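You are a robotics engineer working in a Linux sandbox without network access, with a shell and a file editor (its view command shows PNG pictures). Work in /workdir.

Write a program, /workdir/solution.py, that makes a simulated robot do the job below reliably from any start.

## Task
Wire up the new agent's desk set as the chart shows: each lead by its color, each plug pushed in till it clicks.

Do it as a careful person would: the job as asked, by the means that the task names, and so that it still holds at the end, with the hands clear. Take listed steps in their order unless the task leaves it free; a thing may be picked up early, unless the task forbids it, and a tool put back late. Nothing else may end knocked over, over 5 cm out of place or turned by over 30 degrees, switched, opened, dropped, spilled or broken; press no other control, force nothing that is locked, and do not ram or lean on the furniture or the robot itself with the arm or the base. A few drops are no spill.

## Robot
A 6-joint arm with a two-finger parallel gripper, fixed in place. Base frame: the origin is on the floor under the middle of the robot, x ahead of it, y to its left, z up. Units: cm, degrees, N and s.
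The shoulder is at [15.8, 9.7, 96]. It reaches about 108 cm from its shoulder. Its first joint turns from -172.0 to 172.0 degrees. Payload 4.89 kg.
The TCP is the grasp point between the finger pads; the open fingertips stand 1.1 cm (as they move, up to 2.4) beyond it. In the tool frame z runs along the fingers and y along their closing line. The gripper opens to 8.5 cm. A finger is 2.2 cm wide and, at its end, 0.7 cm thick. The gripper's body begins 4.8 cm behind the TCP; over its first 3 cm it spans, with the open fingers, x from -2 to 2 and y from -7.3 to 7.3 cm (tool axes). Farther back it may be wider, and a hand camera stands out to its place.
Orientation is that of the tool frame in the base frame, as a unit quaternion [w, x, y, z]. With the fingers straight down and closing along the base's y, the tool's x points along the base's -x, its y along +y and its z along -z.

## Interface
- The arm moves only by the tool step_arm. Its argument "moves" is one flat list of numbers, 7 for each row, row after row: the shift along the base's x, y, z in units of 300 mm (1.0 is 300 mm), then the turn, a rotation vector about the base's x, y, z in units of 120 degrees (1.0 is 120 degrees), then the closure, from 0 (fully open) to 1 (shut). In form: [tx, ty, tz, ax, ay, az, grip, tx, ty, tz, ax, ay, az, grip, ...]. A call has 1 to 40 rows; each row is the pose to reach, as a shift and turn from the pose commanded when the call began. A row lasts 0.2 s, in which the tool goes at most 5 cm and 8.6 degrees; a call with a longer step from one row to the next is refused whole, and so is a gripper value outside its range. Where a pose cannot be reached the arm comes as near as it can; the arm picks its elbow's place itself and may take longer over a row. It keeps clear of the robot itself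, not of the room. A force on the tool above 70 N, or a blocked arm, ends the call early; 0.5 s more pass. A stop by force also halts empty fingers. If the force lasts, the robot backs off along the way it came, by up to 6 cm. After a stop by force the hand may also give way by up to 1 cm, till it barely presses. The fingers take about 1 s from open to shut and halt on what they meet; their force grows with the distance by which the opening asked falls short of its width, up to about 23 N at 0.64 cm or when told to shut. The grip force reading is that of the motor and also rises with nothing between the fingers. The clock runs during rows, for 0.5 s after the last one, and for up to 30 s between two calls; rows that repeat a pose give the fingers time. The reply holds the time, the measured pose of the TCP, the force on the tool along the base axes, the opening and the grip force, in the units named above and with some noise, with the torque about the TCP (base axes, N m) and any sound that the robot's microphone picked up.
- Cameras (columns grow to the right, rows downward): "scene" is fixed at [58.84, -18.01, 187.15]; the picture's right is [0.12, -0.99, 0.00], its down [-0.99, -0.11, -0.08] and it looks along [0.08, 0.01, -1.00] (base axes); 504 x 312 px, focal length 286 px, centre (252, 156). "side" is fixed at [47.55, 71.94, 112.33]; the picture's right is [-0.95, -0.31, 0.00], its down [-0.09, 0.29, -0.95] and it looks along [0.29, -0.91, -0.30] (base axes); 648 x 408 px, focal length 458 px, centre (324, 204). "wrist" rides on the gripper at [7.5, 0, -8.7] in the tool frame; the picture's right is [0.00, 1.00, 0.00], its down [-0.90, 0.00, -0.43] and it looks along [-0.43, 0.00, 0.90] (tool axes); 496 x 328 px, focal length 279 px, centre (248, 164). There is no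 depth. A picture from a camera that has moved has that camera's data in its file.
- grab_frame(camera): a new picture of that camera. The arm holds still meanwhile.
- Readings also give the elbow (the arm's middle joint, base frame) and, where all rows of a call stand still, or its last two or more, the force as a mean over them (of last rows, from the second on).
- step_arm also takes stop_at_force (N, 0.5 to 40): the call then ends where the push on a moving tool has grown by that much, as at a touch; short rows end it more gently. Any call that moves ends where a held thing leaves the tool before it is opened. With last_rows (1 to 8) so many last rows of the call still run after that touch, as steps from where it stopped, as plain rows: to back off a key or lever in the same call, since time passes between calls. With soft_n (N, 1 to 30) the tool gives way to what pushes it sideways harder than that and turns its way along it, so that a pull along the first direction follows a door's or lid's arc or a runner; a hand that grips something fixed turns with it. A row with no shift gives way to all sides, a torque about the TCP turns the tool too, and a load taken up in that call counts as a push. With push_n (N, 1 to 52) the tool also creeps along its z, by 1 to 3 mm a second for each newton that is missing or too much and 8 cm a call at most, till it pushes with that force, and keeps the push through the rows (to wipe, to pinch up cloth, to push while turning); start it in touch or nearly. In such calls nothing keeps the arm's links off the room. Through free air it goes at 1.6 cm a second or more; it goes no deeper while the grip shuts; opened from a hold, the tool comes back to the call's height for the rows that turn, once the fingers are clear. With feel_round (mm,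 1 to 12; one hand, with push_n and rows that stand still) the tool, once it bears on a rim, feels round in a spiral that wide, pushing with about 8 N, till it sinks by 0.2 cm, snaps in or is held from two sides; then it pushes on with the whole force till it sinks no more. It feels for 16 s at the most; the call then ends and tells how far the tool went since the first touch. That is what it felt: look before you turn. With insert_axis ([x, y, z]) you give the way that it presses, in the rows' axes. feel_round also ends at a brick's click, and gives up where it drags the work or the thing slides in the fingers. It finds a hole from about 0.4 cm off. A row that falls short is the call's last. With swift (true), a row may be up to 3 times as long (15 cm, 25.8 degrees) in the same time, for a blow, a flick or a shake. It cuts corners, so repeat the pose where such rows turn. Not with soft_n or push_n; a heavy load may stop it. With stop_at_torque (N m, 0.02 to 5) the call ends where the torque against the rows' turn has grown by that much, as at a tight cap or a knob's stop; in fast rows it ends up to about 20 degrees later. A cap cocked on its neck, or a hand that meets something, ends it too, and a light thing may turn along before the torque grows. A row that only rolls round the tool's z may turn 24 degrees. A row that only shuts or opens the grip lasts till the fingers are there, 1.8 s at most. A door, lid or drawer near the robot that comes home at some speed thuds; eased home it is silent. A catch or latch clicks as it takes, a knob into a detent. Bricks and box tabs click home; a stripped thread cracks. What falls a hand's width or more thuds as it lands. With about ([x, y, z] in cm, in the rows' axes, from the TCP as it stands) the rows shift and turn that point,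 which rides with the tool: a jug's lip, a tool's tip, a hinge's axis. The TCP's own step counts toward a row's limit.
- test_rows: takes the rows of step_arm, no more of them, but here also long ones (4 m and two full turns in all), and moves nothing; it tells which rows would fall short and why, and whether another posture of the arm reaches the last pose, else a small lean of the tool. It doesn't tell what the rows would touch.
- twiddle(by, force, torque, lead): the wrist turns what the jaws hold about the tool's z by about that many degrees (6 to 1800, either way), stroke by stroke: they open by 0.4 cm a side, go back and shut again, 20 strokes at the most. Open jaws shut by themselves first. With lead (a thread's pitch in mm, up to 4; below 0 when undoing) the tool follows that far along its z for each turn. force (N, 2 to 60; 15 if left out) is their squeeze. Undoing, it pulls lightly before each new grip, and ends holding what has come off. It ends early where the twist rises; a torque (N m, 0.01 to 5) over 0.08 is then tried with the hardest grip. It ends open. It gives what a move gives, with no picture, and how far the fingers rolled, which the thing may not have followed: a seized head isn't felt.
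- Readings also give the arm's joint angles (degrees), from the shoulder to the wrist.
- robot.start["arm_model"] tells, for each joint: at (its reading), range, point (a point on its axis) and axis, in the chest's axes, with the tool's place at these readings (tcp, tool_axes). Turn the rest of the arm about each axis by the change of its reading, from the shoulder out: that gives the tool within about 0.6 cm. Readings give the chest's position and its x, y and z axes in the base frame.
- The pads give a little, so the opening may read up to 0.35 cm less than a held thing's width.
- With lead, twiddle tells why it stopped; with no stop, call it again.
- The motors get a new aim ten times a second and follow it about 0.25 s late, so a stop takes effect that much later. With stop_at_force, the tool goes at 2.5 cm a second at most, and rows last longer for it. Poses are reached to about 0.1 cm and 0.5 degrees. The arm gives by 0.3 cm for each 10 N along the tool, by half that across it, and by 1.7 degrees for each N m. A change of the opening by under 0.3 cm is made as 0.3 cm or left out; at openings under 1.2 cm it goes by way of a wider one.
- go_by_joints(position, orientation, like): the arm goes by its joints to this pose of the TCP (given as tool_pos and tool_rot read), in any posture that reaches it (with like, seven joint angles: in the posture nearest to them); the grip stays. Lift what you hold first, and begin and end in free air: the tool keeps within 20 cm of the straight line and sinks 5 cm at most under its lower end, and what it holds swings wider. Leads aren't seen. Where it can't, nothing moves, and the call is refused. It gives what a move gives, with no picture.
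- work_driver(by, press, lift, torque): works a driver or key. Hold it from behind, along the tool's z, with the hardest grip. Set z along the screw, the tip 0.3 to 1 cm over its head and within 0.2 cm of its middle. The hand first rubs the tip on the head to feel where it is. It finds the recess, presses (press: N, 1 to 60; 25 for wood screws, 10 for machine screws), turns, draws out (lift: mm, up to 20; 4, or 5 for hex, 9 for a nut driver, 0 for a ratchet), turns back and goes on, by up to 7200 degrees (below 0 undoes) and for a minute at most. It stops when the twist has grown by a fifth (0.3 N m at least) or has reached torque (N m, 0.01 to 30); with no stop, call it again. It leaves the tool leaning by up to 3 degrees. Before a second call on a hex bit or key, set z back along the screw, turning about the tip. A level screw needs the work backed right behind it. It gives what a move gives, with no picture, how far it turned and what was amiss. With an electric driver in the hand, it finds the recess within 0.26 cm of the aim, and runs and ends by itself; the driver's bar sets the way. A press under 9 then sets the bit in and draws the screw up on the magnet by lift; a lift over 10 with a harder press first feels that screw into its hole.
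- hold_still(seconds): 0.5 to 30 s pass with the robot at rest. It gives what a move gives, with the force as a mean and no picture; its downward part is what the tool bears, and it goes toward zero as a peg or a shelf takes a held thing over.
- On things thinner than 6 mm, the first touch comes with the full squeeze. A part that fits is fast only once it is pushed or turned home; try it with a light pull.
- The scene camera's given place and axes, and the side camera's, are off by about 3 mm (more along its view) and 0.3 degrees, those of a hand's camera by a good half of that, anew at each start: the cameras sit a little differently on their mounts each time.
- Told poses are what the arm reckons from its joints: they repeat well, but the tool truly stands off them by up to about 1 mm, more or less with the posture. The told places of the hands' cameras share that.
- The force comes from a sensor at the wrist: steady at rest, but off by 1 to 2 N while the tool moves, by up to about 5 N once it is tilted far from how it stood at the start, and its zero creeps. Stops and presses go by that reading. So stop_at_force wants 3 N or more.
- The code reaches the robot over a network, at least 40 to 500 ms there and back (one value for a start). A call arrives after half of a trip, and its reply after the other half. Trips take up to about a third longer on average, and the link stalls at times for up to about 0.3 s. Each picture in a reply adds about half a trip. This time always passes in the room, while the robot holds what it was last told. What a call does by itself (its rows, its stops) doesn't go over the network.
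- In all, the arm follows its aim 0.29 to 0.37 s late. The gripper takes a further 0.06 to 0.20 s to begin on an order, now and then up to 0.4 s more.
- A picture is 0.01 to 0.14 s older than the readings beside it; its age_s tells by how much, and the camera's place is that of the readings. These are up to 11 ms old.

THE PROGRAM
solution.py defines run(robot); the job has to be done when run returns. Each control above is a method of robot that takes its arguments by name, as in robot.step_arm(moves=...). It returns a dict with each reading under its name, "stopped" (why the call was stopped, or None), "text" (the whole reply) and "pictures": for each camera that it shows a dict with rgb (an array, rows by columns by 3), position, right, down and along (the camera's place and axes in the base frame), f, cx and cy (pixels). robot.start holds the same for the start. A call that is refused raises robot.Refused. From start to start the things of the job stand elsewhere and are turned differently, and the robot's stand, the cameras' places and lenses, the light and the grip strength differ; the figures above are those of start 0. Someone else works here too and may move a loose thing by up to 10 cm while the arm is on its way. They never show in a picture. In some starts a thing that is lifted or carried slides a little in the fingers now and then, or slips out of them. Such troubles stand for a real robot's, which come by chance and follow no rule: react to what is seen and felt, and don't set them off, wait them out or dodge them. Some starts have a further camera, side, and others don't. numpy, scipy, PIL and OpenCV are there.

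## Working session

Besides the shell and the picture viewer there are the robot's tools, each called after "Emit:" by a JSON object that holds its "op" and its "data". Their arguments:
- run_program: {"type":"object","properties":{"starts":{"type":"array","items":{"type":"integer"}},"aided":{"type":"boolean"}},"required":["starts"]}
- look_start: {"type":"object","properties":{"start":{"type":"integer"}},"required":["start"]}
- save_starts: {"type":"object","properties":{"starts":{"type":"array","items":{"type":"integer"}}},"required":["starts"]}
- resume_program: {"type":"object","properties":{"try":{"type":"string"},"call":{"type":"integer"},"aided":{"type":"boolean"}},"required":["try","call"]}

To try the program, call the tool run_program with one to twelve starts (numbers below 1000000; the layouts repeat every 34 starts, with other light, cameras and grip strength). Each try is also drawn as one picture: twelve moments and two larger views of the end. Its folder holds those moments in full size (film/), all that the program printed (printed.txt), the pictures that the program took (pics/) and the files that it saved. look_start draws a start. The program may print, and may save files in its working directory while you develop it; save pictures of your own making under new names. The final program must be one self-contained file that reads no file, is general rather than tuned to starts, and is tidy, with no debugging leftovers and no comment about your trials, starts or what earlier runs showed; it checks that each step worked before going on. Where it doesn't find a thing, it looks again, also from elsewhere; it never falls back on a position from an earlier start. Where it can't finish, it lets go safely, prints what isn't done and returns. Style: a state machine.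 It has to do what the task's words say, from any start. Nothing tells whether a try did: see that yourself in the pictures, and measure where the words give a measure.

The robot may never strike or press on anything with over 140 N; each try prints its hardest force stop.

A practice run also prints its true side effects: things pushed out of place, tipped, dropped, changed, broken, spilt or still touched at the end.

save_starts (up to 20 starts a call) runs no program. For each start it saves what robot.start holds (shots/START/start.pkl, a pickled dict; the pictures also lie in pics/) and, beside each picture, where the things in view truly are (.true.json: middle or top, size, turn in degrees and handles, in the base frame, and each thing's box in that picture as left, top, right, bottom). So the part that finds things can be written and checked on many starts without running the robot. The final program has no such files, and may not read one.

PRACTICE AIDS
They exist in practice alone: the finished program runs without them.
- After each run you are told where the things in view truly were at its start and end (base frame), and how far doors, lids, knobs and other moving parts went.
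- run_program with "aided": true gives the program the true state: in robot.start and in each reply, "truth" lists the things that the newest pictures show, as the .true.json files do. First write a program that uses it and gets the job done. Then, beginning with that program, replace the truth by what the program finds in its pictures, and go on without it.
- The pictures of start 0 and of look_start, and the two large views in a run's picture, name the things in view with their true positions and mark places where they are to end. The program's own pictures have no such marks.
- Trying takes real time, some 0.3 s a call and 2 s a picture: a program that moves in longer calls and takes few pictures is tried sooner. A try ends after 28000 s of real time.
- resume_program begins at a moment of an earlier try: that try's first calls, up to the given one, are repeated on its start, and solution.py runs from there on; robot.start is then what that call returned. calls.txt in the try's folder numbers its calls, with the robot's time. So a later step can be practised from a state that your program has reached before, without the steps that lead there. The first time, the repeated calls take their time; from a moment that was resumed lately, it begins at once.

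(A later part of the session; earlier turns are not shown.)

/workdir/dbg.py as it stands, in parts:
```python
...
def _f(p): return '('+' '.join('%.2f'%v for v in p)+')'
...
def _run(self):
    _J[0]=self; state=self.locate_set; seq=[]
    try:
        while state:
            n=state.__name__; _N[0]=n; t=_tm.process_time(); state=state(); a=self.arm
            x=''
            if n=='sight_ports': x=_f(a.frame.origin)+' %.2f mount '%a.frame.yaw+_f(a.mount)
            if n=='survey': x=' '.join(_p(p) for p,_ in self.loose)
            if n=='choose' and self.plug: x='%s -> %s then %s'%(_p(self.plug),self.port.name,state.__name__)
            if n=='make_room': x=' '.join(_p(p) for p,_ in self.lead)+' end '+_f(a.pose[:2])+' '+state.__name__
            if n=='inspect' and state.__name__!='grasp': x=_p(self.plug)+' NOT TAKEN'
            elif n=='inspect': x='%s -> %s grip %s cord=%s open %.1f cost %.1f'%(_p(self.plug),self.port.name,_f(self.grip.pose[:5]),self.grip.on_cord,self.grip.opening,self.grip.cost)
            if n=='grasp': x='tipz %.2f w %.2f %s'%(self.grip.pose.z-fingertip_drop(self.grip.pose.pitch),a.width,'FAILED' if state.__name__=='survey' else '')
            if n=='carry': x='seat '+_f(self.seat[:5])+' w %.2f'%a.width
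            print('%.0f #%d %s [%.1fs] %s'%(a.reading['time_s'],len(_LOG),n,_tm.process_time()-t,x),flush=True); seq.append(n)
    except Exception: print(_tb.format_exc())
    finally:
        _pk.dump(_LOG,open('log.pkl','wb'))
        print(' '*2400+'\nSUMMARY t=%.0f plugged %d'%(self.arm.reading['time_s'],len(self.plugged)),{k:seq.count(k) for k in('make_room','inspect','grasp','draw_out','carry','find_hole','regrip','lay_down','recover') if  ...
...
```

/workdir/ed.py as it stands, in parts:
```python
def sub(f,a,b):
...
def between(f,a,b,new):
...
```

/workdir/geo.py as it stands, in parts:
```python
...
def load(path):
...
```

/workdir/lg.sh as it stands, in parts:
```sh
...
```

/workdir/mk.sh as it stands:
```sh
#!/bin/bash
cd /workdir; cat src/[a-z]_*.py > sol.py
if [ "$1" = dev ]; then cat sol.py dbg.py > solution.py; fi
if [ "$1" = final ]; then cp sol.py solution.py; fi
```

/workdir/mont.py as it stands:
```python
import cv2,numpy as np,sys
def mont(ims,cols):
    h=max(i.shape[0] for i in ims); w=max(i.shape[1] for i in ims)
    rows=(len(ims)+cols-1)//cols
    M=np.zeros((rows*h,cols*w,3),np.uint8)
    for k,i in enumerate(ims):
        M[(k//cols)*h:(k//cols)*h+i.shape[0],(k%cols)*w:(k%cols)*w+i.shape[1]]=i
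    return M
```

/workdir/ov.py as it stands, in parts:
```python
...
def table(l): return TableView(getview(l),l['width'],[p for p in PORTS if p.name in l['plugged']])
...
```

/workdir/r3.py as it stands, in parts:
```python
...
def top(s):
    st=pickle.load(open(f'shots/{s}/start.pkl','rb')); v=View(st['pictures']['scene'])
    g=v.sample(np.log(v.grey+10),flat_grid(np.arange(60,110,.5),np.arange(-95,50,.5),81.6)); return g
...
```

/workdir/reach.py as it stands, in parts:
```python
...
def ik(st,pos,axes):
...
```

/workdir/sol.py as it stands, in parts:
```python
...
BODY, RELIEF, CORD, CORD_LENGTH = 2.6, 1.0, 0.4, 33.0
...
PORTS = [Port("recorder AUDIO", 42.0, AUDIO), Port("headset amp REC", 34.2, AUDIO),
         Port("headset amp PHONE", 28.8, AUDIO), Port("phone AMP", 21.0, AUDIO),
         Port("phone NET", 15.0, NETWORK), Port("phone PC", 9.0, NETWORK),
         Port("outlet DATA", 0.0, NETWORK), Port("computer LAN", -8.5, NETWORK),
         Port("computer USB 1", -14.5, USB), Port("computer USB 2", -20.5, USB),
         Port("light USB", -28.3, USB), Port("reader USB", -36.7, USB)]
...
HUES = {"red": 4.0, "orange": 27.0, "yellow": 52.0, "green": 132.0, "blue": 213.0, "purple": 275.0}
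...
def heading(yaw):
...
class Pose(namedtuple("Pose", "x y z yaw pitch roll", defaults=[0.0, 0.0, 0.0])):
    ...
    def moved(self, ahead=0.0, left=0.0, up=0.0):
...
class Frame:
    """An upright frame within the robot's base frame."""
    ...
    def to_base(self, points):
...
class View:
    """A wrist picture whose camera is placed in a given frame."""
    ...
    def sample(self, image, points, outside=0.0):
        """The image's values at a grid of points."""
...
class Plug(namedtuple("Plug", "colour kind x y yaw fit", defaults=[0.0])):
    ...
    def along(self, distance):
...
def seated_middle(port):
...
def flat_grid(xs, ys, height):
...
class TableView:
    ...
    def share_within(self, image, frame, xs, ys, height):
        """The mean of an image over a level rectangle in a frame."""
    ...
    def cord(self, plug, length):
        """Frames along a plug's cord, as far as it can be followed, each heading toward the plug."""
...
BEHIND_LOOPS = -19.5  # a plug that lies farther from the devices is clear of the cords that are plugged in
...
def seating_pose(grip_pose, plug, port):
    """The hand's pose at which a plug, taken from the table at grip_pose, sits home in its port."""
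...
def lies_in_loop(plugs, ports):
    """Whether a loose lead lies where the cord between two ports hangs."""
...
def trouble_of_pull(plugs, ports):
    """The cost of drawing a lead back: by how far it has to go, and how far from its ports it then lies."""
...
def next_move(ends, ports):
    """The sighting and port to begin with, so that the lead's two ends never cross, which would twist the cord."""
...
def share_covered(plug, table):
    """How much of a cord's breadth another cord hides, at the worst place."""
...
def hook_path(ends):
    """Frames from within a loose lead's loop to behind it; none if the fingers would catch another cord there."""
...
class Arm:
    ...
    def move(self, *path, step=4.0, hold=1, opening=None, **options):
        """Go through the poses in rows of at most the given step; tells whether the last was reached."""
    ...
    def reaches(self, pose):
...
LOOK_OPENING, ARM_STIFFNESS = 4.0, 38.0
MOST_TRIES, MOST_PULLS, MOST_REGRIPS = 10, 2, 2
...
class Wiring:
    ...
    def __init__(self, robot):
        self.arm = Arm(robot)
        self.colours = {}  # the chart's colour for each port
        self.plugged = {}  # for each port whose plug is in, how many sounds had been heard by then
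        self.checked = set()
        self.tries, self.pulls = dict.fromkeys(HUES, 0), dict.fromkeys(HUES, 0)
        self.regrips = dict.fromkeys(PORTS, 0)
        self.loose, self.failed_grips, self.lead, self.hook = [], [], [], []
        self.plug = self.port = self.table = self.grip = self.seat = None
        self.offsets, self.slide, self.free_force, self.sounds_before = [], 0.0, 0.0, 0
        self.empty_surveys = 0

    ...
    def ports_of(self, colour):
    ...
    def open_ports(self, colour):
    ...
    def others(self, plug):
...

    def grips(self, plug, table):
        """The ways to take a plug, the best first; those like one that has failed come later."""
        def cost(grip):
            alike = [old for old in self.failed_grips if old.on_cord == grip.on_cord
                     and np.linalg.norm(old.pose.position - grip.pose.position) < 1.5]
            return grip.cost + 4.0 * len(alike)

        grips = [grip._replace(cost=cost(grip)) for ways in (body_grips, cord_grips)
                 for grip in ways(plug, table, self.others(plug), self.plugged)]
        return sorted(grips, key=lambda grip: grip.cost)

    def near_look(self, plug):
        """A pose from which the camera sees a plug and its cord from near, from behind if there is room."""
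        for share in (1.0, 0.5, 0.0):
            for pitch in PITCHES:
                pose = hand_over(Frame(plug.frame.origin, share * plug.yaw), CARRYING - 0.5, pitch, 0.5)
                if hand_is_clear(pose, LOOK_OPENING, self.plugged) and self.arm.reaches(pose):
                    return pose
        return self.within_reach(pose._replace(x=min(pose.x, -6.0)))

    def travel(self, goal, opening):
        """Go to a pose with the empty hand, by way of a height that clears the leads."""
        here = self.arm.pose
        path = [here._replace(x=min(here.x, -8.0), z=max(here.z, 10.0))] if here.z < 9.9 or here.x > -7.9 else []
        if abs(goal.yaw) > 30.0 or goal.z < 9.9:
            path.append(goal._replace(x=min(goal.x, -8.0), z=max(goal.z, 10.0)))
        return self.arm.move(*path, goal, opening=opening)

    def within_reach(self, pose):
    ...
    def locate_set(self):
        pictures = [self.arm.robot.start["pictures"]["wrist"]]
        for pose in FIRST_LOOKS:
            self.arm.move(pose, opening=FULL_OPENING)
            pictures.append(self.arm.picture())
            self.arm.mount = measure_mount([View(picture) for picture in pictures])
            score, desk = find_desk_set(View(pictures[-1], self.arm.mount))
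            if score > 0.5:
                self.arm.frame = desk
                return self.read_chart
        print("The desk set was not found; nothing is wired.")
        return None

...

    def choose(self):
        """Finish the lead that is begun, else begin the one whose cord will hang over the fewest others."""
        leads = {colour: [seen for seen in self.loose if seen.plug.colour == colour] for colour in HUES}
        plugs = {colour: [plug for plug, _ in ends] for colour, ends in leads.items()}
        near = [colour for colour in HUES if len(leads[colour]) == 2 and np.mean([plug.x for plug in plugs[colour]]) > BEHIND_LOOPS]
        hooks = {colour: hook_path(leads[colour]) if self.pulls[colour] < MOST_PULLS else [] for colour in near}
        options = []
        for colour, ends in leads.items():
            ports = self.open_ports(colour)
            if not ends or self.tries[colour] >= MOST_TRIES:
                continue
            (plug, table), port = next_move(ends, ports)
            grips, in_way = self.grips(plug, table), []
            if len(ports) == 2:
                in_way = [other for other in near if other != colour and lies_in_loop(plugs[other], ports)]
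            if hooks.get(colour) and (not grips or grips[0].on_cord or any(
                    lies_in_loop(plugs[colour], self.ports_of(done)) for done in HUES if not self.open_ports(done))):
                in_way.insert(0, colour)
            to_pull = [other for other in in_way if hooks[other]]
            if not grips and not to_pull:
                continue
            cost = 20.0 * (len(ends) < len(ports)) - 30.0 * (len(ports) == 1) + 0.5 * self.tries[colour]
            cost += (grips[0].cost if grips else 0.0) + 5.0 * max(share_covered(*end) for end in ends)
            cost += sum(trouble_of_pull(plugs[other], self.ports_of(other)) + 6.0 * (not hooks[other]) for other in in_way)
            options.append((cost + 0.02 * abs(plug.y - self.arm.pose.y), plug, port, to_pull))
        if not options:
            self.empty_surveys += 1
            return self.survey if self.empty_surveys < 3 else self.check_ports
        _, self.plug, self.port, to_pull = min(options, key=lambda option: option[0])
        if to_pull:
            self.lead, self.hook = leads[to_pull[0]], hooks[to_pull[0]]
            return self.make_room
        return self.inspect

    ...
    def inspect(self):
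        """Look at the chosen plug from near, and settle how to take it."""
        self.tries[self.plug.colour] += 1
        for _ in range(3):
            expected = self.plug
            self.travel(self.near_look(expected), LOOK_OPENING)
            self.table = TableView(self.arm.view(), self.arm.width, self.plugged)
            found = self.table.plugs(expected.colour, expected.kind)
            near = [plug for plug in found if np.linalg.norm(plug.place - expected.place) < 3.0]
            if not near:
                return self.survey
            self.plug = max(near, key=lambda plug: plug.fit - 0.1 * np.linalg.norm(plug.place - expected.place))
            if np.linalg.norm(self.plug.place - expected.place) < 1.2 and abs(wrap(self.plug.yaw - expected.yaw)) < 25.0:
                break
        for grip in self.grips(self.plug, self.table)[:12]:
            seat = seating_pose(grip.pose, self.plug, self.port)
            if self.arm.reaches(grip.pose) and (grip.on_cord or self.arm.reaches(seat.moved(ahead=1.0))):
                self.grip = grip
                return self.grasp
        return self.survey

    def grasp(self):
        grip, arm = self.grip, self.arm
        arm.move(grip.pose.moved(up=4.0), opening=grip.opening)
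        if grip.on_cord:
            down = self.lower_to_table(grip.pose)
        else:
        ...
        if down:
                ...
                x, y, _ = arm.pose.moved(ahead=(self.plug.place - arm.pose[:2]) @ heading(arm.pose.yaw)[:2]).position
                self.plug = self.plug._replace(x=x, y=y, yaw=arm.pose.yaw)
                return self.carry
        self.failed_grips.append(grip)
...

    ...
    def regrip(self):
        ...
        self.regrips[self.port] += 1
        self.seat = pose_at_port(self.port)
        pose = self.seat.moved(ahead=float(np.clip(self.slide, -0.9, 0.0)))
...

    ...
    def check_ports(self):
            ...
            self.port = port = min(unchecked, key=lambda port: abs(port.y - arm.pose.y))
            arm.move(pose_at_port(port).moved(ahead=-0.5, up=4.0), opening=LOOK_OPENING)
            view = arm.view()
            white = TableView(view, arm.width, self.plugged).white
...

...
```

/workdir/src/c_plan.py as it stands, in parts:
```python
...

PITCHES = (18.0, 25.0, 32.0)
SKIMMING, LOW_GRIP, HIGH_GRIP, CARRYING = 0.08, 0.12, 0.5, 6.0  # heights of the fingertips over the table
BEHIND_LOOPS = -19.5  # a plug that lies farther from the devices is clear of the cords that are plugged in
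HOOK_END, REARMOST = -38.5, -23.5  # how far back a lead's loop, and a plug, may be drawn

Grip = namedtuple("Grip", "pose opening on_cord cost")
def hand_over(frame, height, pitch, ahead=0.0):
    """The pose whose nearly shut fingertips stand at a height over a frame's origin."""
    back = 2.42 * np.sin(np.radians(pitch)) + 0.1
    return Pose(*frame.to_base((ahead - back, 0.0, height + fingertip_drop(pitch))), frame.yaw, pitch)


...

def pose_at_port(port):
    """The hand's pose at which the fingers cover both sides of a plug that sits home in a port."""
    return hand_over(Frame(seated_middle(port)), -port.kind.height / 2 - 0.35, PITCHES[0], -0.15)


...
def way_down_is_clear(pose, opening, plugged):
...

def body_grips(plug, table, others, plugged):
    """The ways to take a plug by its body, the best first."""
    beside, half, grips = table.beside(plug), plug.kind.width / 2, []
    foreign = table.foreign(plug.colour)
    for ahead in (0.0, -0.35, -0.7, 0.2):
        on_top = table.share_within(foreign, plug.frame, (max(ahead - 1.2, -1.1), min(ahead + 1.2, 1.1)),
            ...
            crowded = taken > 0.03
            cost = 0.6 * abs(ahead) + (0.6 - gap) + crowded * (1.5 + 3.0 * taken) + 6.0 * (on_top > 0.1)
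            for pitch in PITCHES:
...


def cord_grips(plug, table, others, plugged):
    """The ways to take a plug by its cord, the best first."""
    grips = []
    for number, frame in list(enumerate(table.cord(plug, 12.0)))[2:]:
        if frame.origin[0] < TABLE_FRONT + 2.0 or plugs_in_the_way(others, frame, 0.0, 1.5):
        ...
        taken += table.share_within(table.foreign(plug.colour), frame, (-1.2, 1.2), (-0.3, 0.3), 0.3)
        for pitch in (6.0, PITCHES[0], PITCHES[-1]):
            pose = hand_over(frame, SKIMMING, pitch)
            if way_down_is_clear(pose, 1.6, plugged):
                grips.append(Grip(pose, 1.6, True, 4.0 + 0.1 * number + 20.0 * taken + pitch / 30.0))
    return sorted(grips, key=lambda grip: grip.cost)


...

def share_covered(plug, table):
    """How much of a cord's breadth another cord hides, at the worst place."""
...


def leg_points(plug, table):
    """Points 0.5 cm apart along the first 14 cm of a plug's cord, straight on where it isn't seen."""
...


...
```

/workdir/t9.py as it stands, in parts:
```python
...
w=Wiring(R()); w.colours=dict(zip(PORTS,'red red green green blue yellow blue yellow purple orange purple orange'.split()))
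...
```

View /workdir/v/a.png

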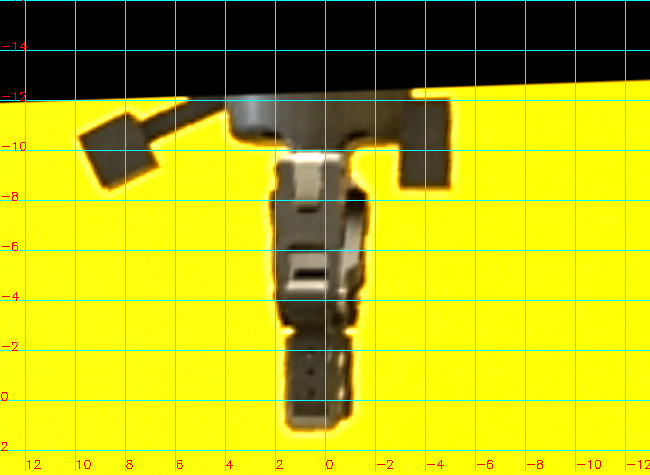

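```bash
cd /workdir && S=1 W=210 ./lg.sh 010_start7 0 420 | head -60; cat pv.py | head -20; python pv.py 010_start7 8 35 36 42
```

```text
3 #1 locate_set 
8 #2 read_chart 
22 #7 sight_ports (71.61 -15.36 74.03) 0.05 mount (0.17 0.01 -0.11)
31 #10 survey red(-16.3 9.5 -12 f0.86) red(-14.9 15.2 -12 f0.82) ora(-6.0 -20.9 -17 f0.85) ora(-4.2 -15.2 -17 f0.80) yel(-6.3 4.4 8 f0.88) yel(-7.2 10.4 9 f0.85) gre(-10.7 36.5 32 f0.87) gre(-13.9 41.6 32 f0.85
35 #11 inspect gre(-10.7 36.5 32 f0.93) -> phone AMP (-11.45 36.09 2.76 31.55 18.00)  open 2.3 cost 0.0
77 #15 survey red(-16.3 9.4 -12 f0.85) red(-14.9 15.2 -13 f0.81) ora(-6.0 -20.9 -16 f0.86) ora(-4.2 -15.3 -19 f0.79) yel(-6.4 4.4 9 f0.89) yel(-7.2 10.4 9 f0.84) gre(-13.5 41.3 61 f0.84) blu(-9.2 -8.0 -35 f0.88
84 #16 inspect gre(-13.6 41.3 62 f0.94) -> PHONE (-13.98 40.52 2.76 62.34 18.00)  open 2.3 cost 0.0
121 #19 survey red(-16.3 9.5 -12 f0.86) red(-15.0 15.2 -13 f0.81) ora(-6.0 -20.9 -17 f0.84) ora(-4.2 -15.2 -17 f0.80) yel(-6.4 4.4 8 f0.88) yel(-7.2 10.4 9 f0.86) blu(-9.2 -8.0 -35 f0.87) blu(-5.8 -3.1 -34 f0.8
126 #20 inspect red(-14.9 15.1 -13 f0.93) -> recorder AUDIO (-15.72 15.35 2.76 -13.44 18.00)  open 2.3 cost 0.0
170 #23 survey red(-17.5 12.3 -90 f0.77) ora(-6.0 -20.9 -16 f0.85) ora(-4.2 -15.2 -17 f0.79) yel(-6.4 4.4 0 f0.88) yel(-7.0 10.8 -9 f0.83) blu(-5.8 -3.1 -35 f0.86) blu(-9.2 -8.0 -35 f0.86) pur(-11.4 -27.5 24 f0
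176 #24 inspect red(-17.6 12.3 -92 f0.84) -> REC (-17.57 13.11 3.14 -91.53 18.00)  open 2.3 cost 2.0
fingers 0.0 at z 0.54 -> z 0.56 w 1.09
218 #27 survey ora(-6.0 -20.9 -16 f0.85) ora(-4.2 -15.2 -18 f0.79) yel(-11.8 17.1 -74 f0.77) yel(-8.0 17.7 -84 f0.76) blu(-9.2 -8.0 -35 f0.87) blu(-5.8 -3.1 -34 f0.86) pur(-11.4 -27.5 24 f0.89) pur(-8.9 -33.0 2
222 #28 inspect blu(-5.7 -3.2 -34 f0.91) -> phone NET (-6.44 -2.68 2.76 -34.06 18.00)  open 2.7 cost 0.0
268 #32 survey ora(-6.0 -20.9 -17 f0.85) ora(-4.2 -15.2 -16 f0.79) yel(-11.8 17.0 -73 f0.80) yel(-8.0 17.3 -81 f0.77) blu(-9.0 -7.7 -53 f0.85) pur(-11.4 -27.5 24 f0.88) pur(-8.9 -33.0 23 f0.84)
272 #33 inspect blu(-9.0 -7.8 -54 f0.88) -> outlet DATA (-9.53 -7.14 2.76 -53.74 18.00)  open 2.7 cost 0.0
rear y=0.0 0.12 0.04 fit 0.86
309 #36 survey ora(-6.0 -20.9 -17 f0.83) ora(-4.2 -15.2 -17 f0.78) yel(-11.8 17.1 -73 f0.81) yel(-8.0 17.3 -81 f0.77) pur(-11.4 -27.5 23 f0.89) pur(-8.9 -32.9 24 f0.85)
313 #37 inspect yel(-11.8 16.9 -75 f0.90) -> LAN (-12.04 17.72 3.14 -75.13 18.00)  open 2.7 cost 1.6
fingers 0.0 at z 0.52 -> z 0.52 w 1.52
358 #40 survey ora(-6.0 -20.9 -17 f0.86) ora(-4.2 -15.2 -16 f0.80) yel(-8.3 17.1 -101 f0.87) pur(-11.4 -27.5 24 f0.89) pur(-9.0 -33.0 23 f0.84)
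378 #43 inspect yel(-8.4 16.8 -82 f0.47) -> phone PC (-8.51 17.67 3.14 -82.49 18.00)  open 2.7 cost 1.7
fingers 0.0 at z 0.59 -> z 0.50 w 0.00
fingers 2.7 at z 0.50 -> z 0.50 w 2.67
399 #45 survey ora(-6.0 -20.9 -17 f0.85) ora(-4.2 -15.2 -16 f0.79) yel(-12.4 20.5 -158 f0.71) pur(-11.4 -27.5 24 f0.89) pur(-9.0 -32.9 24 f0.84)
call (-21.57 -35.21 2.37) F (-0.20 0.10 0.70) w 0.0 4.0 stop row 8 
417 #45 make_room pur(-11.4 -27.5 24 f0.89) pur(-9.0 -32.9 24 f0.84) end (-38.10 -36.86) survey
import sys,pickle,cv2,numpy as np
from mont import mont
L=pickle.load(open(f'runs/{sys.argv[1]}/log.pkl','rb')); ims=[]
for k in map(int,sys.argv[2:]):
    l=L[k-1]; im=l['pic']['rgb'][::-1,::-1,::-1].copy(); im=(255*(im/255)**.8).astype(np.uint8)
    cv2.putText(im,'#%d %s t%.0f'%(k,l['tag'],l['t']),(3,320),0,.5,(255,255,255),1); ims.append(im)
cv2.imwrite('v/a.png',mont(ims,3 if len(ims)>4 else 2))
```

View /workdir/v/a.png

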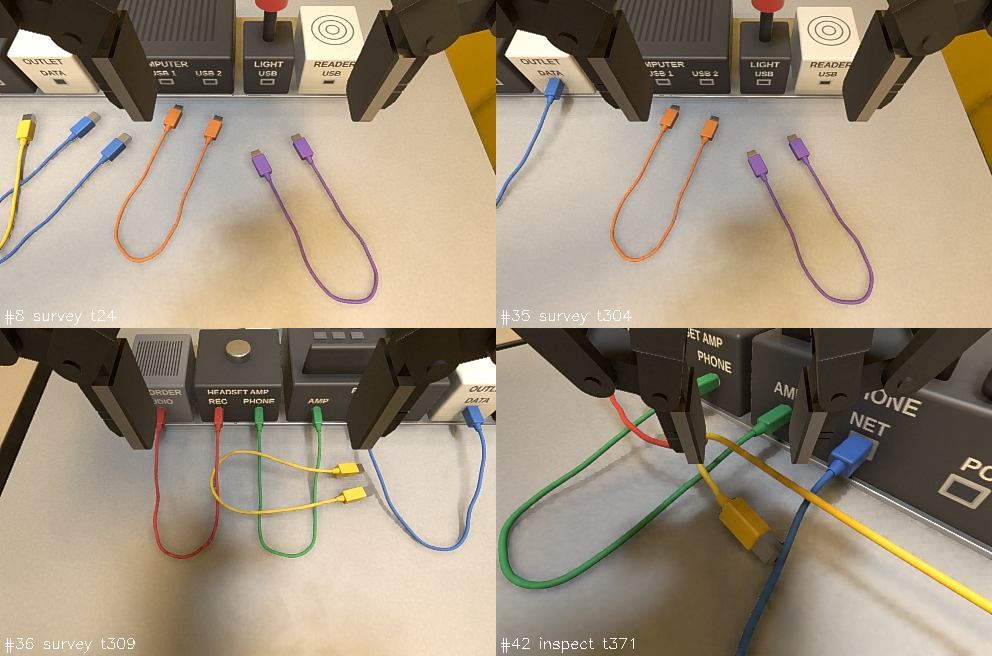

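```bash
cd /workdir && python pv.py 010_start7 9 20 22 23 24 44; cat t9.py
```

```text
"""replay a choose: t9.py RUN n n n (survey pictures)"""
import sys,pickle
from sol import *
from ov import table
from t3 import KIND
L=pickle.load(open(f'runs/{sys.argv[1]}/log.pkl','rb')); S=[]
class R: start=dict(tool_rot=[0,0,1,0],tool_pos=[0,0,20])
w=Wiring(R()); w.colours=dict(zip(PORTS,'red red green green blue yellow blue yellow purple orange purple orange'.split()))
for k in map(int,sys.argv[2:]):
    l=L[k-1]; w.plugged={p:0 for p in PORTS if p.name in l['plugged']}; t=table(l); S+=[Sighting(q,t) for c in HUES for q in t.plugs(c,KIND[c])]
w.loose=best_sightings(S,{c:len(w.open_ports(c)) for c in HUES})
n=w.choose(); print(n.__name__,w.plug.colour,w.port.name,w.lead and w.lead[0].plug.colour)
for c in HUES:
    e=[x for x in w.loose if x.plug.colour==c]
    if e: f=hook_path(e) if len(e)==2 else []; print('  ',c,np.round([x.plug[2:5] for x in e]).astype(int).tolist(),[np.round(q.origin[:2],1).tolist() for q in f[:1]+f[-1:]],'cov %.2f'%max(share_covered(*x) for x in e))
```

View /workdir/v/a.png

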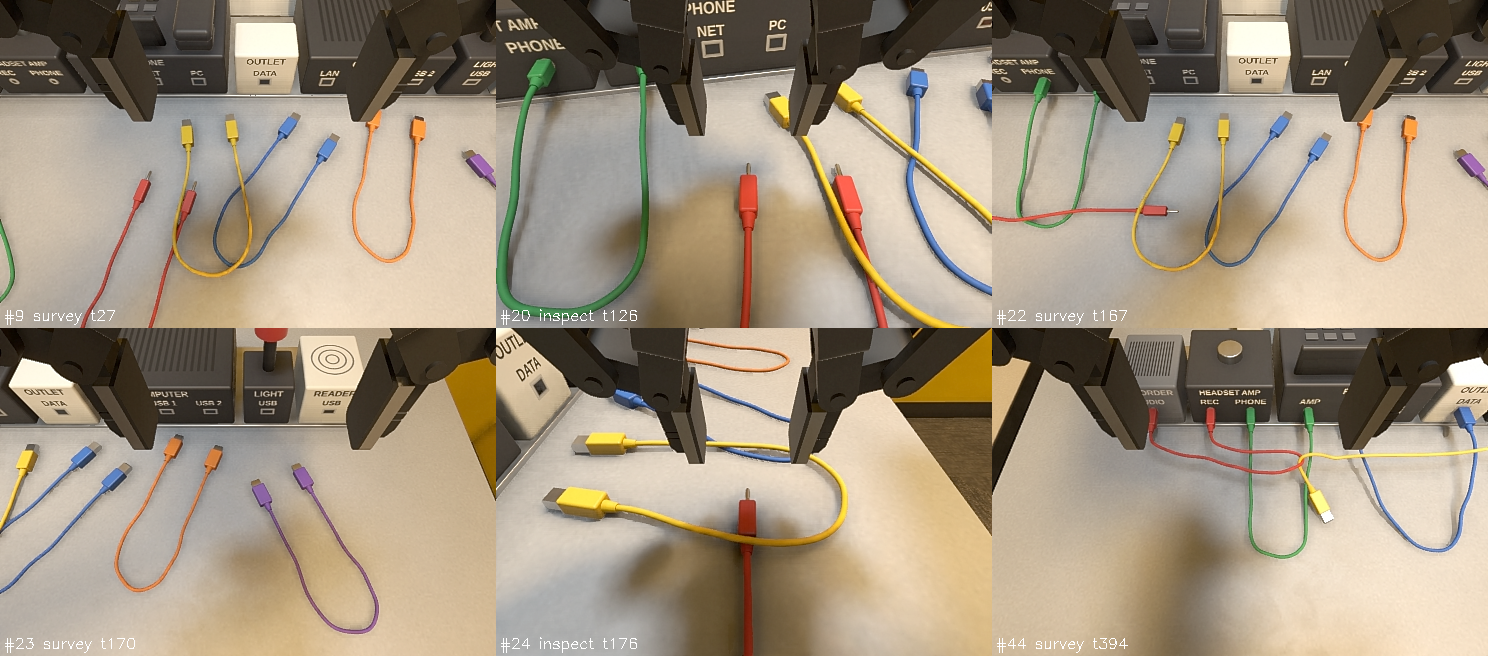

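```bash
cd /workdir && cat > r4.py <<'E'
from reach import *
ims=[]
FACE={0:86.6,1:76.6,2:81.6,3:81.6,4:76.6,5:71.6,6:71.6,7:71.6,8:71.6,9:76.6,10:76.6,11:81.6,12:71.6,13:86.6,14:76.6,15:76.6,16:81.6,17:76.6,18:81.6,19:71.6,20:71.6,21:76.6,22:76.6,23:81.6,24:81.6,25:76.6,26:81.6,27:76.6,28:81.6,29:71.6,30:76.6,31:76.6,32:81.6,33:81.6}
Y=[-15,-25,-25,-35,-25,-30,-30,-15,-35,-30,-15,-25,-35,-20,-25,-30,-20,-30,-15,-30,-35,-20,-20,-35,-15,-35,-30,-15,-25,-20,-20,-25,-25,-20]
for s in range(34):
    st=pickle.load(open(f'shots/{s}/start.pkl','rb')); v=View(st['pictures']['scene'],frame=Frame((FACE[s],Y[s]-.5,74)))
    im=v.sample(v.rgb,flat_grid(np.arange(2,-38,-.28),np.arange(56,-52,-.28),.4)).copy()
    im=np.clip(im*(170/np.median(im)),0,255).astype(np.uint8)
    cv2.putText(im,str(s),(2,16),0,.6,(0,0,0),2); ims.append(im[...,::-1])
from mont import mont
cv2.imwrite('v/a.png',mont(ims,4))
E
python r4.py
```

```text
(no output)
```

View /workdir/v/a.png

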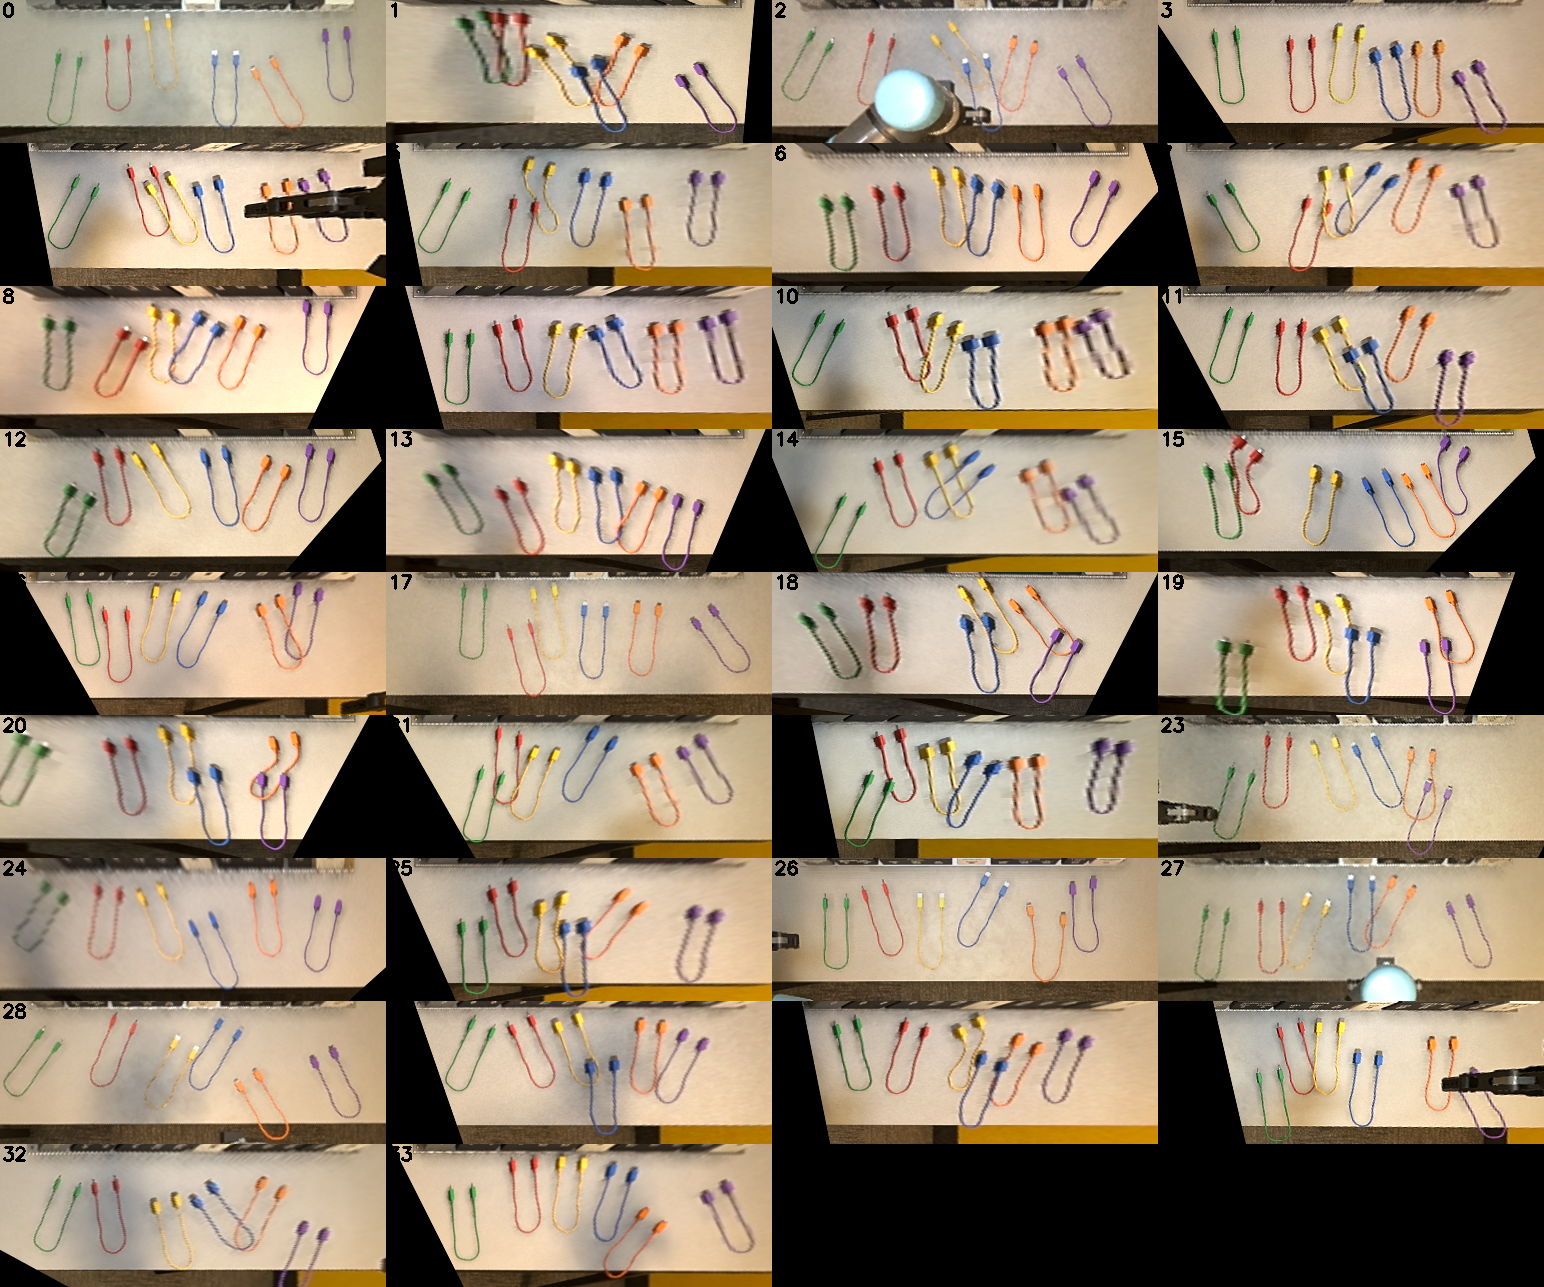

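```bash
cd /workdir && python t9.py 010_start7 17 18 19; for r in 010_start1 010_start2 010_start4 010_start5 010_start10 010_start11 010_start14 010_start31 009_start8 009_start19 009_start20; do (python t9.py $r 8 9 10 | awk -v r=$r 'NR==1{printf "%s %s | ", r, $0} NR>1{printf "%s %s; ", $1, $NF} END{print ""}') & done; wait
```

```text
inspect red recorder AUDIO []
   red [[-16, 9, -12], [-15, 15, -13]] [[-27.6, 15.0], [-38.5, 16.0]] cov 0.83
   orange [[-6, -21, -17], [-4, -15, -17]] [[-16.8, -14.4], [-38.5, -13.3]] cov 0.00
   yellow [[-6, 4, 8], [-7, 10, 9]] [] cov 0.00
   blue [[-9, -8, -35], [-6, -3, -34]] [] cov 0.88
   purple [[-11, -27, 24], [-9, -33, 23]] [[-21.4, -35.2], [-38.5, -36.9]] cov 0.00
010_start1 inspect yellow computer LAN [] | red 0.45; orange 0.68; yellow 0.00; green 0.00; blue 0.20; purple 0.00; 
009_start20 make_room orange reader USB purple | red 0.00; orange 0.01; yellow 0.00; green 0.00; blue 0.00; purple 0.90; 
009_start8 make_room blue phone NET yellow | red 0.00; orange 0.00; yellow 0.00; green 0.00; blue 0.00; purple 0.00; 
010_start5 make_room red recorder AUDIO green | red 0.00; orange 0.00; yellow 0.67; green 0.00; blue 0.00; purple 0.00; 
010_start10 make_room yellow computer LAN blue | red 0.77; orange 0.00; yellow 0.00; green 0.00; blue 0.00; purple 0.00; 
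010_start14 make_room red recorder AUDIO green | red 0.00; orange 0.00; yellow 0.44; green 0.00; blue 0.58; purple 0.00; 
010_start31 make_room orange reader USB purple | red 0.99; orange 0.00; yellow 0.00; green 0.00; blue 0.00; purple 0.00; 
010_start2 make_room orange reader USB purple | red 0.00; orange 0.00; yellow 0.45; green 0.00; blue 0.00; purple 0.00; 
010_start11 inspect orange reader USB [] | red 0.00; orange 0.00; yellow 0.00; green 0.00; blue 0.00; purple 0.00; 
010_start4 make_room yellow computer LAN blue | red 0.63; orange 0.00; yellow 0.00; green 0.00; blue 0.00; purple 0.00; 
009_start19 inspect red recorder AUDIO [] | red 0.00; orange 0.00; yellow 0.00; green 0.00; blue 0.00; purple 0.86; 
```

```bash
cd /workdir && cp -r src src_010 && cat ed.py && python - <<'E'
from ed import *
sub(C,'PITCHES = (18.0, 25.0, 32.0)','PITCHES = (18.0, 25.0, 32.0, 40.0, 48.0)  # the steep ones reach farther; at the last the camera just clears the table')
sub(C,'''    back = 2.42 * np.sin(np.radians(pitch)) + 0.1
''','''    back = 2.42 * np.sin(np.radians(pitch)) + 0.1 - max(pitch - PITCHES[0], 0.0) / 90.0
''')
sub(C,'''def pose_at_port(port):
    """The hand's pose at which the fingers cover both sides of a plug that sits home in a port."""
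    return hand_over(Frame(seated_middle(port)), -port.kind.height / 2 - 0.35, PITCHES[0], -0.15)''',
'''def pose_at_port(port, pitch):
    """The hand's pose at which the fingers cover both sides of a plug that sits home in a port."""
    return hand_over(Frame(seated_middle(port)), -port.kind.height / 2 - 0.35, pitch, -0.15)''')
sub(C,'''def body_grips(plug''','''def crossings(plug, table, length):
    """How far behind a plug's middle other cords lie over it, or over so much of its cord."""
    foreign, backs = table.foreign(plug.colour), np.arange(-0.7, 2.4, 0.5)
    places = [(Frame((*plug.along(-back), 0.0), plug.yaw), plug.kind.height if back < 1.5 else CORD) for back in backs]
    places += [(frame, CORD) for frame in table.cord(plug, length)]
    return [backs[0] + 0.5 * number for number, (frame, height) in enumerate(places)
            if table.share_within(foreign, frame, (-0.25, 0.25), (-0.1, 0.1), height) > 0.3]


def body_grips(plug''')
sub(C,'''    foreign = table.foreign(plug.colour)
    for ahead in (0.0, -0.35, -0.7, 0.2):''','''    foreign, crossed = table.foreign(plug.colour), bool(crossings(plug, table, NEAR_PLUG))
    for ahead in (0.0, -0.35, -0.7, 0.2):''')
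sub(C,'''crowded * (1.5 + 3.0 * taken) + 6.0 * (on_top > 0.1)''','''crowded * (1.5 + 3.0 * taken) + 7.0 * (crossed or on_top > 0.1)''')
sub(C,'''    grips = []
    for number, frame in list(enumerate(table.cord(plug, 12.0)))[2:]:''','''    grips, crossed = [], max(crossings(plug, table, NEAR_PLUG), default=0.0)
    for number, frame in list(enumerate(table.cord(plug, 12.0)))[2:]:''')
sub(C,'''        for pitch in (6.0, PITCHES[0], PITCHES[-1]):
            pose = hand_over(frame, SKIMMING, pitch)
            if way_down_is_clear(pose, 1.6, plugged):
                grips.append(Grip(pose, 1.6, True, 4.0 + 0.1 * number + 20.0 * taken + pitch / 30.0))''',
'''        cost = 4.0 + 0.1 * number + 20.0 * taken + 7.0 * (BODY / 2 + RELIEF + 0.5 * number < crossed)
        for pitch in (6.0, 18.0, 32.0):
            pose = hand_over(frame, SKIMMING, pitch)
            if way_down_is_clear(pose, 1.6, plugged):
                grips.append(Grip(pose, 1.6, True, cost + pitch / 30.0))''')
between(C,'def share_covered','def leg_points','')
sub(C,'HOOK_END, REARMOST','NEAR_PLUG = 3.0  # a cord that crosses within so much of a plug would be caught on it\nHOOK_END, REARMOST')
E
sed -n '/^def next_move/,/^def leg_points/p' src/c_plan.py | tail -8
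```

```text
def sub(f,a,b):
    s=open(f).read(); assert s.count(a)==1,(f,a,s.count(a)); open(f,'w').write(s.replace(a,b))
def between(f,a,b,new):
    s=open(f).read(); i=s.index(a); j=s.index(b,i) if b else len(s); open(f,'w').write(s[:i]+new+s[j:])
A,B,C,D,J=['src/%s.py'%n for n in('a_model','b_see','c_plan','d_arm','e_job')]
    way = heading(first.yaw) + heading(second.yaw) + (0.3, 0.0, 0.0)
    left, right = ends if way[0] * (first.y - second.y) > way[1] * (first.x - second.x) else ends[::-1]
    if ports[0].y - right.plug.y > left.plug.y - ports[1].y:
        return left, ports[0]
    return right, ports[1]


def leg_points(plug, table):
```

```bash
cd /workdir && python - <<'E'
from ed import *
sub(J,'''        self.plugged = {}  # for''','''        self.pitches = {}  # for each port, the least pitch of the hand at which the arm reaches it well
        self.plugged = {}  # for''')
between(J,'    def grips(self','    def near_look','''    def grips(self, plug, table, port):
        """The ways to take a plug, the best first; those like a failed one, or too flat for the port, come later."""
        def cost(grip):
            alike = [old for old in self.failed_grips if old.on_cord == grip.on_cord
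                     and np.linalg.norm(old.pose.position - grip.pose.position) < 1.5]
            return grip.cost + 4.0 * len(alike) + 3.5 * (not grip.on_cord and grip.pose.pitch < self.pitches[port])

        grips = [grip._replace(cost=cost(grip)) for ways in (body_grips, cord_grips)
                 for grip in ways(plug, table, self.others(plug), self.plugged)]
        return sorted(grips, key=lambda grip: grip.cost)

    def least_pitch(self, port):
        reached = (pitch for pitch in PITCHES if self.arm.reaches(pose_at_port(port, pitch).moved(ahead=2.0)))
        return next(reached, PITCHES[-1])

    def can_seat(self, grip):
        """Whether the arm could push the chosen plug home with this grip."""
        return self.arm.reaches(seating_pose(grip.pose, self.plug, self.port).moved(ahead=0.8))

''')
sub(J,'''                self.arm.frame = desk
                return self.survey''','''                self.arm.frame = desk
                self.pitches = {port: self.least_pitch(port) for port in PORTS}
                return self.survey''')
between(J,'    def choose(self','        if not options:','''    def choose(self):
        """Finish the lead that is begun, else begin one that lies on top and whose cord will hang over few others."""
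        leads = {colour: [seen for seen in self.loose if seen.plug.colour == colour] for colour in HUES}
        plugs = {colour: [plug for plug, _ in ends] for colour, ends in leads.items()}
        covered = {colour: any(crossings(*end, CORD_LENGTH / 2) for end in ends) for colour, ends in leads.items()}
        near = [colour for colour, (*pair,) in plugs.items()
                if len(pair) == 2 and np.mean([plug.x for plug in pair]) > BEHIND_LOOPS]
        hooks = {colour: hook_path(leads[colour]) if self.pulls[colour] < MOST_PULLS else [] for colour in near}
        hanging = [self.ports_of(colour) for colour in HUES if not self.open_ports(colour)]
        options = []
        for colour, ends in leads.items():
            if not ends or self.tries[colour] >= MOST_TRIES:
                continue
            begun = len(self.open_ports(colour)) == 1
            (plug, table), port = next_move(ends, self.open_ports(colour))
            grips = self.grips(plug, table, port)
            in_way = [other for other in near if other != colour and not (begun and covered[other])
                      and lies_in_loop(plugs[other], self.ports_of(colour))]
            if hooks.get(colour) and (covered[colour] or not grips or grips[0].on_cord
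                                      or any(lies_in_loop(plugs[colour], ports) for ports in hanging)):
                in_way.insert(0, colour)
            to_pull = [other for other in in_way if hooks[other]]
            if not grips and not to_pull:
                continue
            cost = 0.5 * self.tries[colour] + (grips[0].cost if grips else 0.0) + 0.02 * abs(plug.y - self.arm.pose.y)
            cost += -60.0 if begun else 20.0 * (len(ends) < 2) + covered[colour] * (5.0 if colour in to_pull else 25.0)
            cost += sum(trouble_of_pull(plugs[other], self.ports_of(other)) + 6.0 * (not hooks[other]) for other in in_way)
            options.append((cost, plug, port, to_pull))
''')
sub(J,'for colour, (*pair,) in plugs','for colour, pair in plugs')
sub(J,'''        for grip in self.grips(self.plug, self.table)[:12]:
            seat = seating_pose(grip.pose, self.plug, self.port)
            if self.arm.reaches(grip.pose) and (grip.on_cord or self.arm.reaches(seat.moved(ahead=1.0))):
''','''        for grip in self.grips(self.plug, self.table, self.port):
            to_lay_down = grip.on_cord or grip.pose.pitch < self.pitches[self.port]
            if self.arm.reaches(grip.pose) and (to_lay_down or self.can_seat(grip)):
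''')
sub(J,'''                self.plug = self.plug._replace(x=x, y=y, yaw=arm.pose.yaw)
                return self.carry''','''                self.plug = self.plug._replace(x=x, y=y, yaw=arm.pose.yaw)
                return self.lay_down if grip.pose.pitch < self.pitches[self.port] else self.carry''')
sub(J,'''        here = self.arm.pose
        room = self.plug.x - REARMOST if abs(here.yaw) < 90.0 else -here.x - 10.0
        self.arm.move(here.moved(ahead=-np.clip(room, 0.0, 5.0), up=0.8), stop_at_force=6.0)
''','''        here = self.arm.pose
        inward = heading(here.yaw)[0]
        room = (self.plug.x - REARMOST if inward > 0.0 else -here.x - 10.0) / max(abs(inward), 0.1)
        way = max(crossings(self.plug, self.table, NEAR_PLUG), default=0.0) + 5.0
        self.arm.move(here.moved(ahead=-np.clip(room, 0.0, way), up=0.8), stop_at_force=6.0)
''')
sub(J,'self.seat = pose_at_port(self.port)','self.seat = pose_at_port(self.port, self.pitches[self.port])')
sub(J,'''            arm.move(pose_at_port(port).moved(ahead=-0.5, up=4.0), opening=LOOK_OPENING)
''','''            pose = pose_at_port(port, self.pitches[port])
            arm.move(pose.moved(ahead=-0.5, up=2.2 + pose.pitch / 10.0), opening=LOOK_OPENING)
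''')
sub('t9.py',"n=w.choose()","w.pitches=dict.fromkeys(PORTS,18.); n=w.choose()")
sub('t9.py',"'cov %.2f'%max(share_covered(*x) for x in e)","'cov',[np.round(crossings(*x,16.),1).tolist() for x in e]")
sub('dbg.py',"+_f(a.mount)","+_f(a.mount)+str([int(p) for p in self.pitches.values()][-4:])")
E
./mk.sh dev; python t9.py 010_start7 17 18 19;  python t9.py 010_start14 8 9 10; python t9.py 010_start1 8 9 10; cat > r2.py <<'E'
from reach import *
st=pickle.load(open('shots/3/start.pkl','rb'))
for face,y in ((81.6,-35.5),(86.6,-30.5),(76.6,-35.5)):
    D=Frame((face,y,74.0)); port=PORTS[-1]; out=[]
    for pitch in PITCHES:
        pose=hand_over(Frame(seated_middle(port)),-port.kind.height/2+0.15,pitch,0.0)
        e=[ik(st,D.to_base(pose.moved(ahead=a).position),pose.axes) for a in (0,.8,2.0)]
        out.append('%d:%.2f/%.2f/%.2f(%.0f)'%(pitch,e[0][0],e[1][0],e[2][0],e[0][1][2]))
    print(face,y,port.name,*out)
E
python r2.py
```

```text
make_room orange reader USB purple
   red [[-16, 9, -12], [-15, 15, -13]] [[-27.6, 15.0], [-38.5, 16.0]] cov [[4.8, 5.3], []]
   orange [[-6, -21, -17], [-4, -15, -17]] [[-16.8, -14.4], [-38.5, -13.3]] cov [[], []]
   yellow [[-6, 4, 8], [-7, 10, 9]] [] cov [[], []]
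   blue [[-9, -8, -35], [-6, -3, -34]] [] cov [[], [10.3]]
   purple [[-11, -27, 24], [-9, -33, 23]] [[-21.4, -35.2], [-38.5, -36.9]] cov [[], []]
make_room red recorder AUDIO green
   red [[-8, 26, 20], [-6, 21, 19]] [[-19.0, 19.2], [-38.5, 18.0]] cov [[], []]
   orange [[-9, -21, 25], [-11, -16, 25]] [[-20.9, -23.5], [-38.5, -25.3]] cov [[], []]
   yellow [[-4, 6, 24], [-7, 12, 26]] [] cov [[5.8], []]
   green [[-21, 31, -24], [-18, 36, -24]] [[-30.7, 38.8], [-38.5, 40.4]] cov [[], []]
   blue [[-10, -4, -40], [-6, 1, -41]] [[-19.4, 9.0], [-38.5, 9.6]] cov [[13.8], [10.8]]
   purple [[-16, -27, 35], [-13, -32, 35]] [[-24.5, -36.7], [-38.5, -39.1]] cov [[], []]
inspect yellow computer LAN []
   red [[-4, 22, 1]] [] cov [[17.8]]
   orange [[-10, -11, -30], [-12, -17, -28]] [[-24.4, -6.6], [-38.5, -6.2]] cov [[9.3, 9.8], [14.8]]
   yellow [[-13, 11, 33], [-10, 6, 32]] [[-22.4, 2.7], [-38.5, 0.7]] cov [[], []]
   green [[-5, 32, 19], [-3, 26, 17]] [] cov [[], []]
   blue [[-18, 0, 20], [-16, -6, 20]] [[-29.8, -7.3], [-38.5, -8.0]] cov [[], []]
   purple [[-21, -28, 34], [-18, -33, 32]] [[-29.3, -37.3], [-38.5, -39.7]] cov [[], []]
81.6 -35.5 reader USB 18:5.17/5.70/6.50(2) 25:3.33/3.85/4.64(2) 32:1.71/2.22/3.00(2) 40:0.20/0.71/1.48(2) 48:0.00/0.00/0.43(17)
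86.6 -30.5 reader USB 18:5.13/5.70/6.56(2) 25:3.17/3.73/4.58(2) 32:1.45/2.00/2.85(2) 40:0.00/0.40/1.24(7) 48:0.00/0.00/0.15(20)
76.6 -35.5 reader USB 18:1.95/2.46/3.22(2) 25:0.17/0.67/1.42(2) 32:0.00/0.00/0.00(22) 40:0.00/0.00/0.00(31) 48:0.00/0.00/0.00(36)
```

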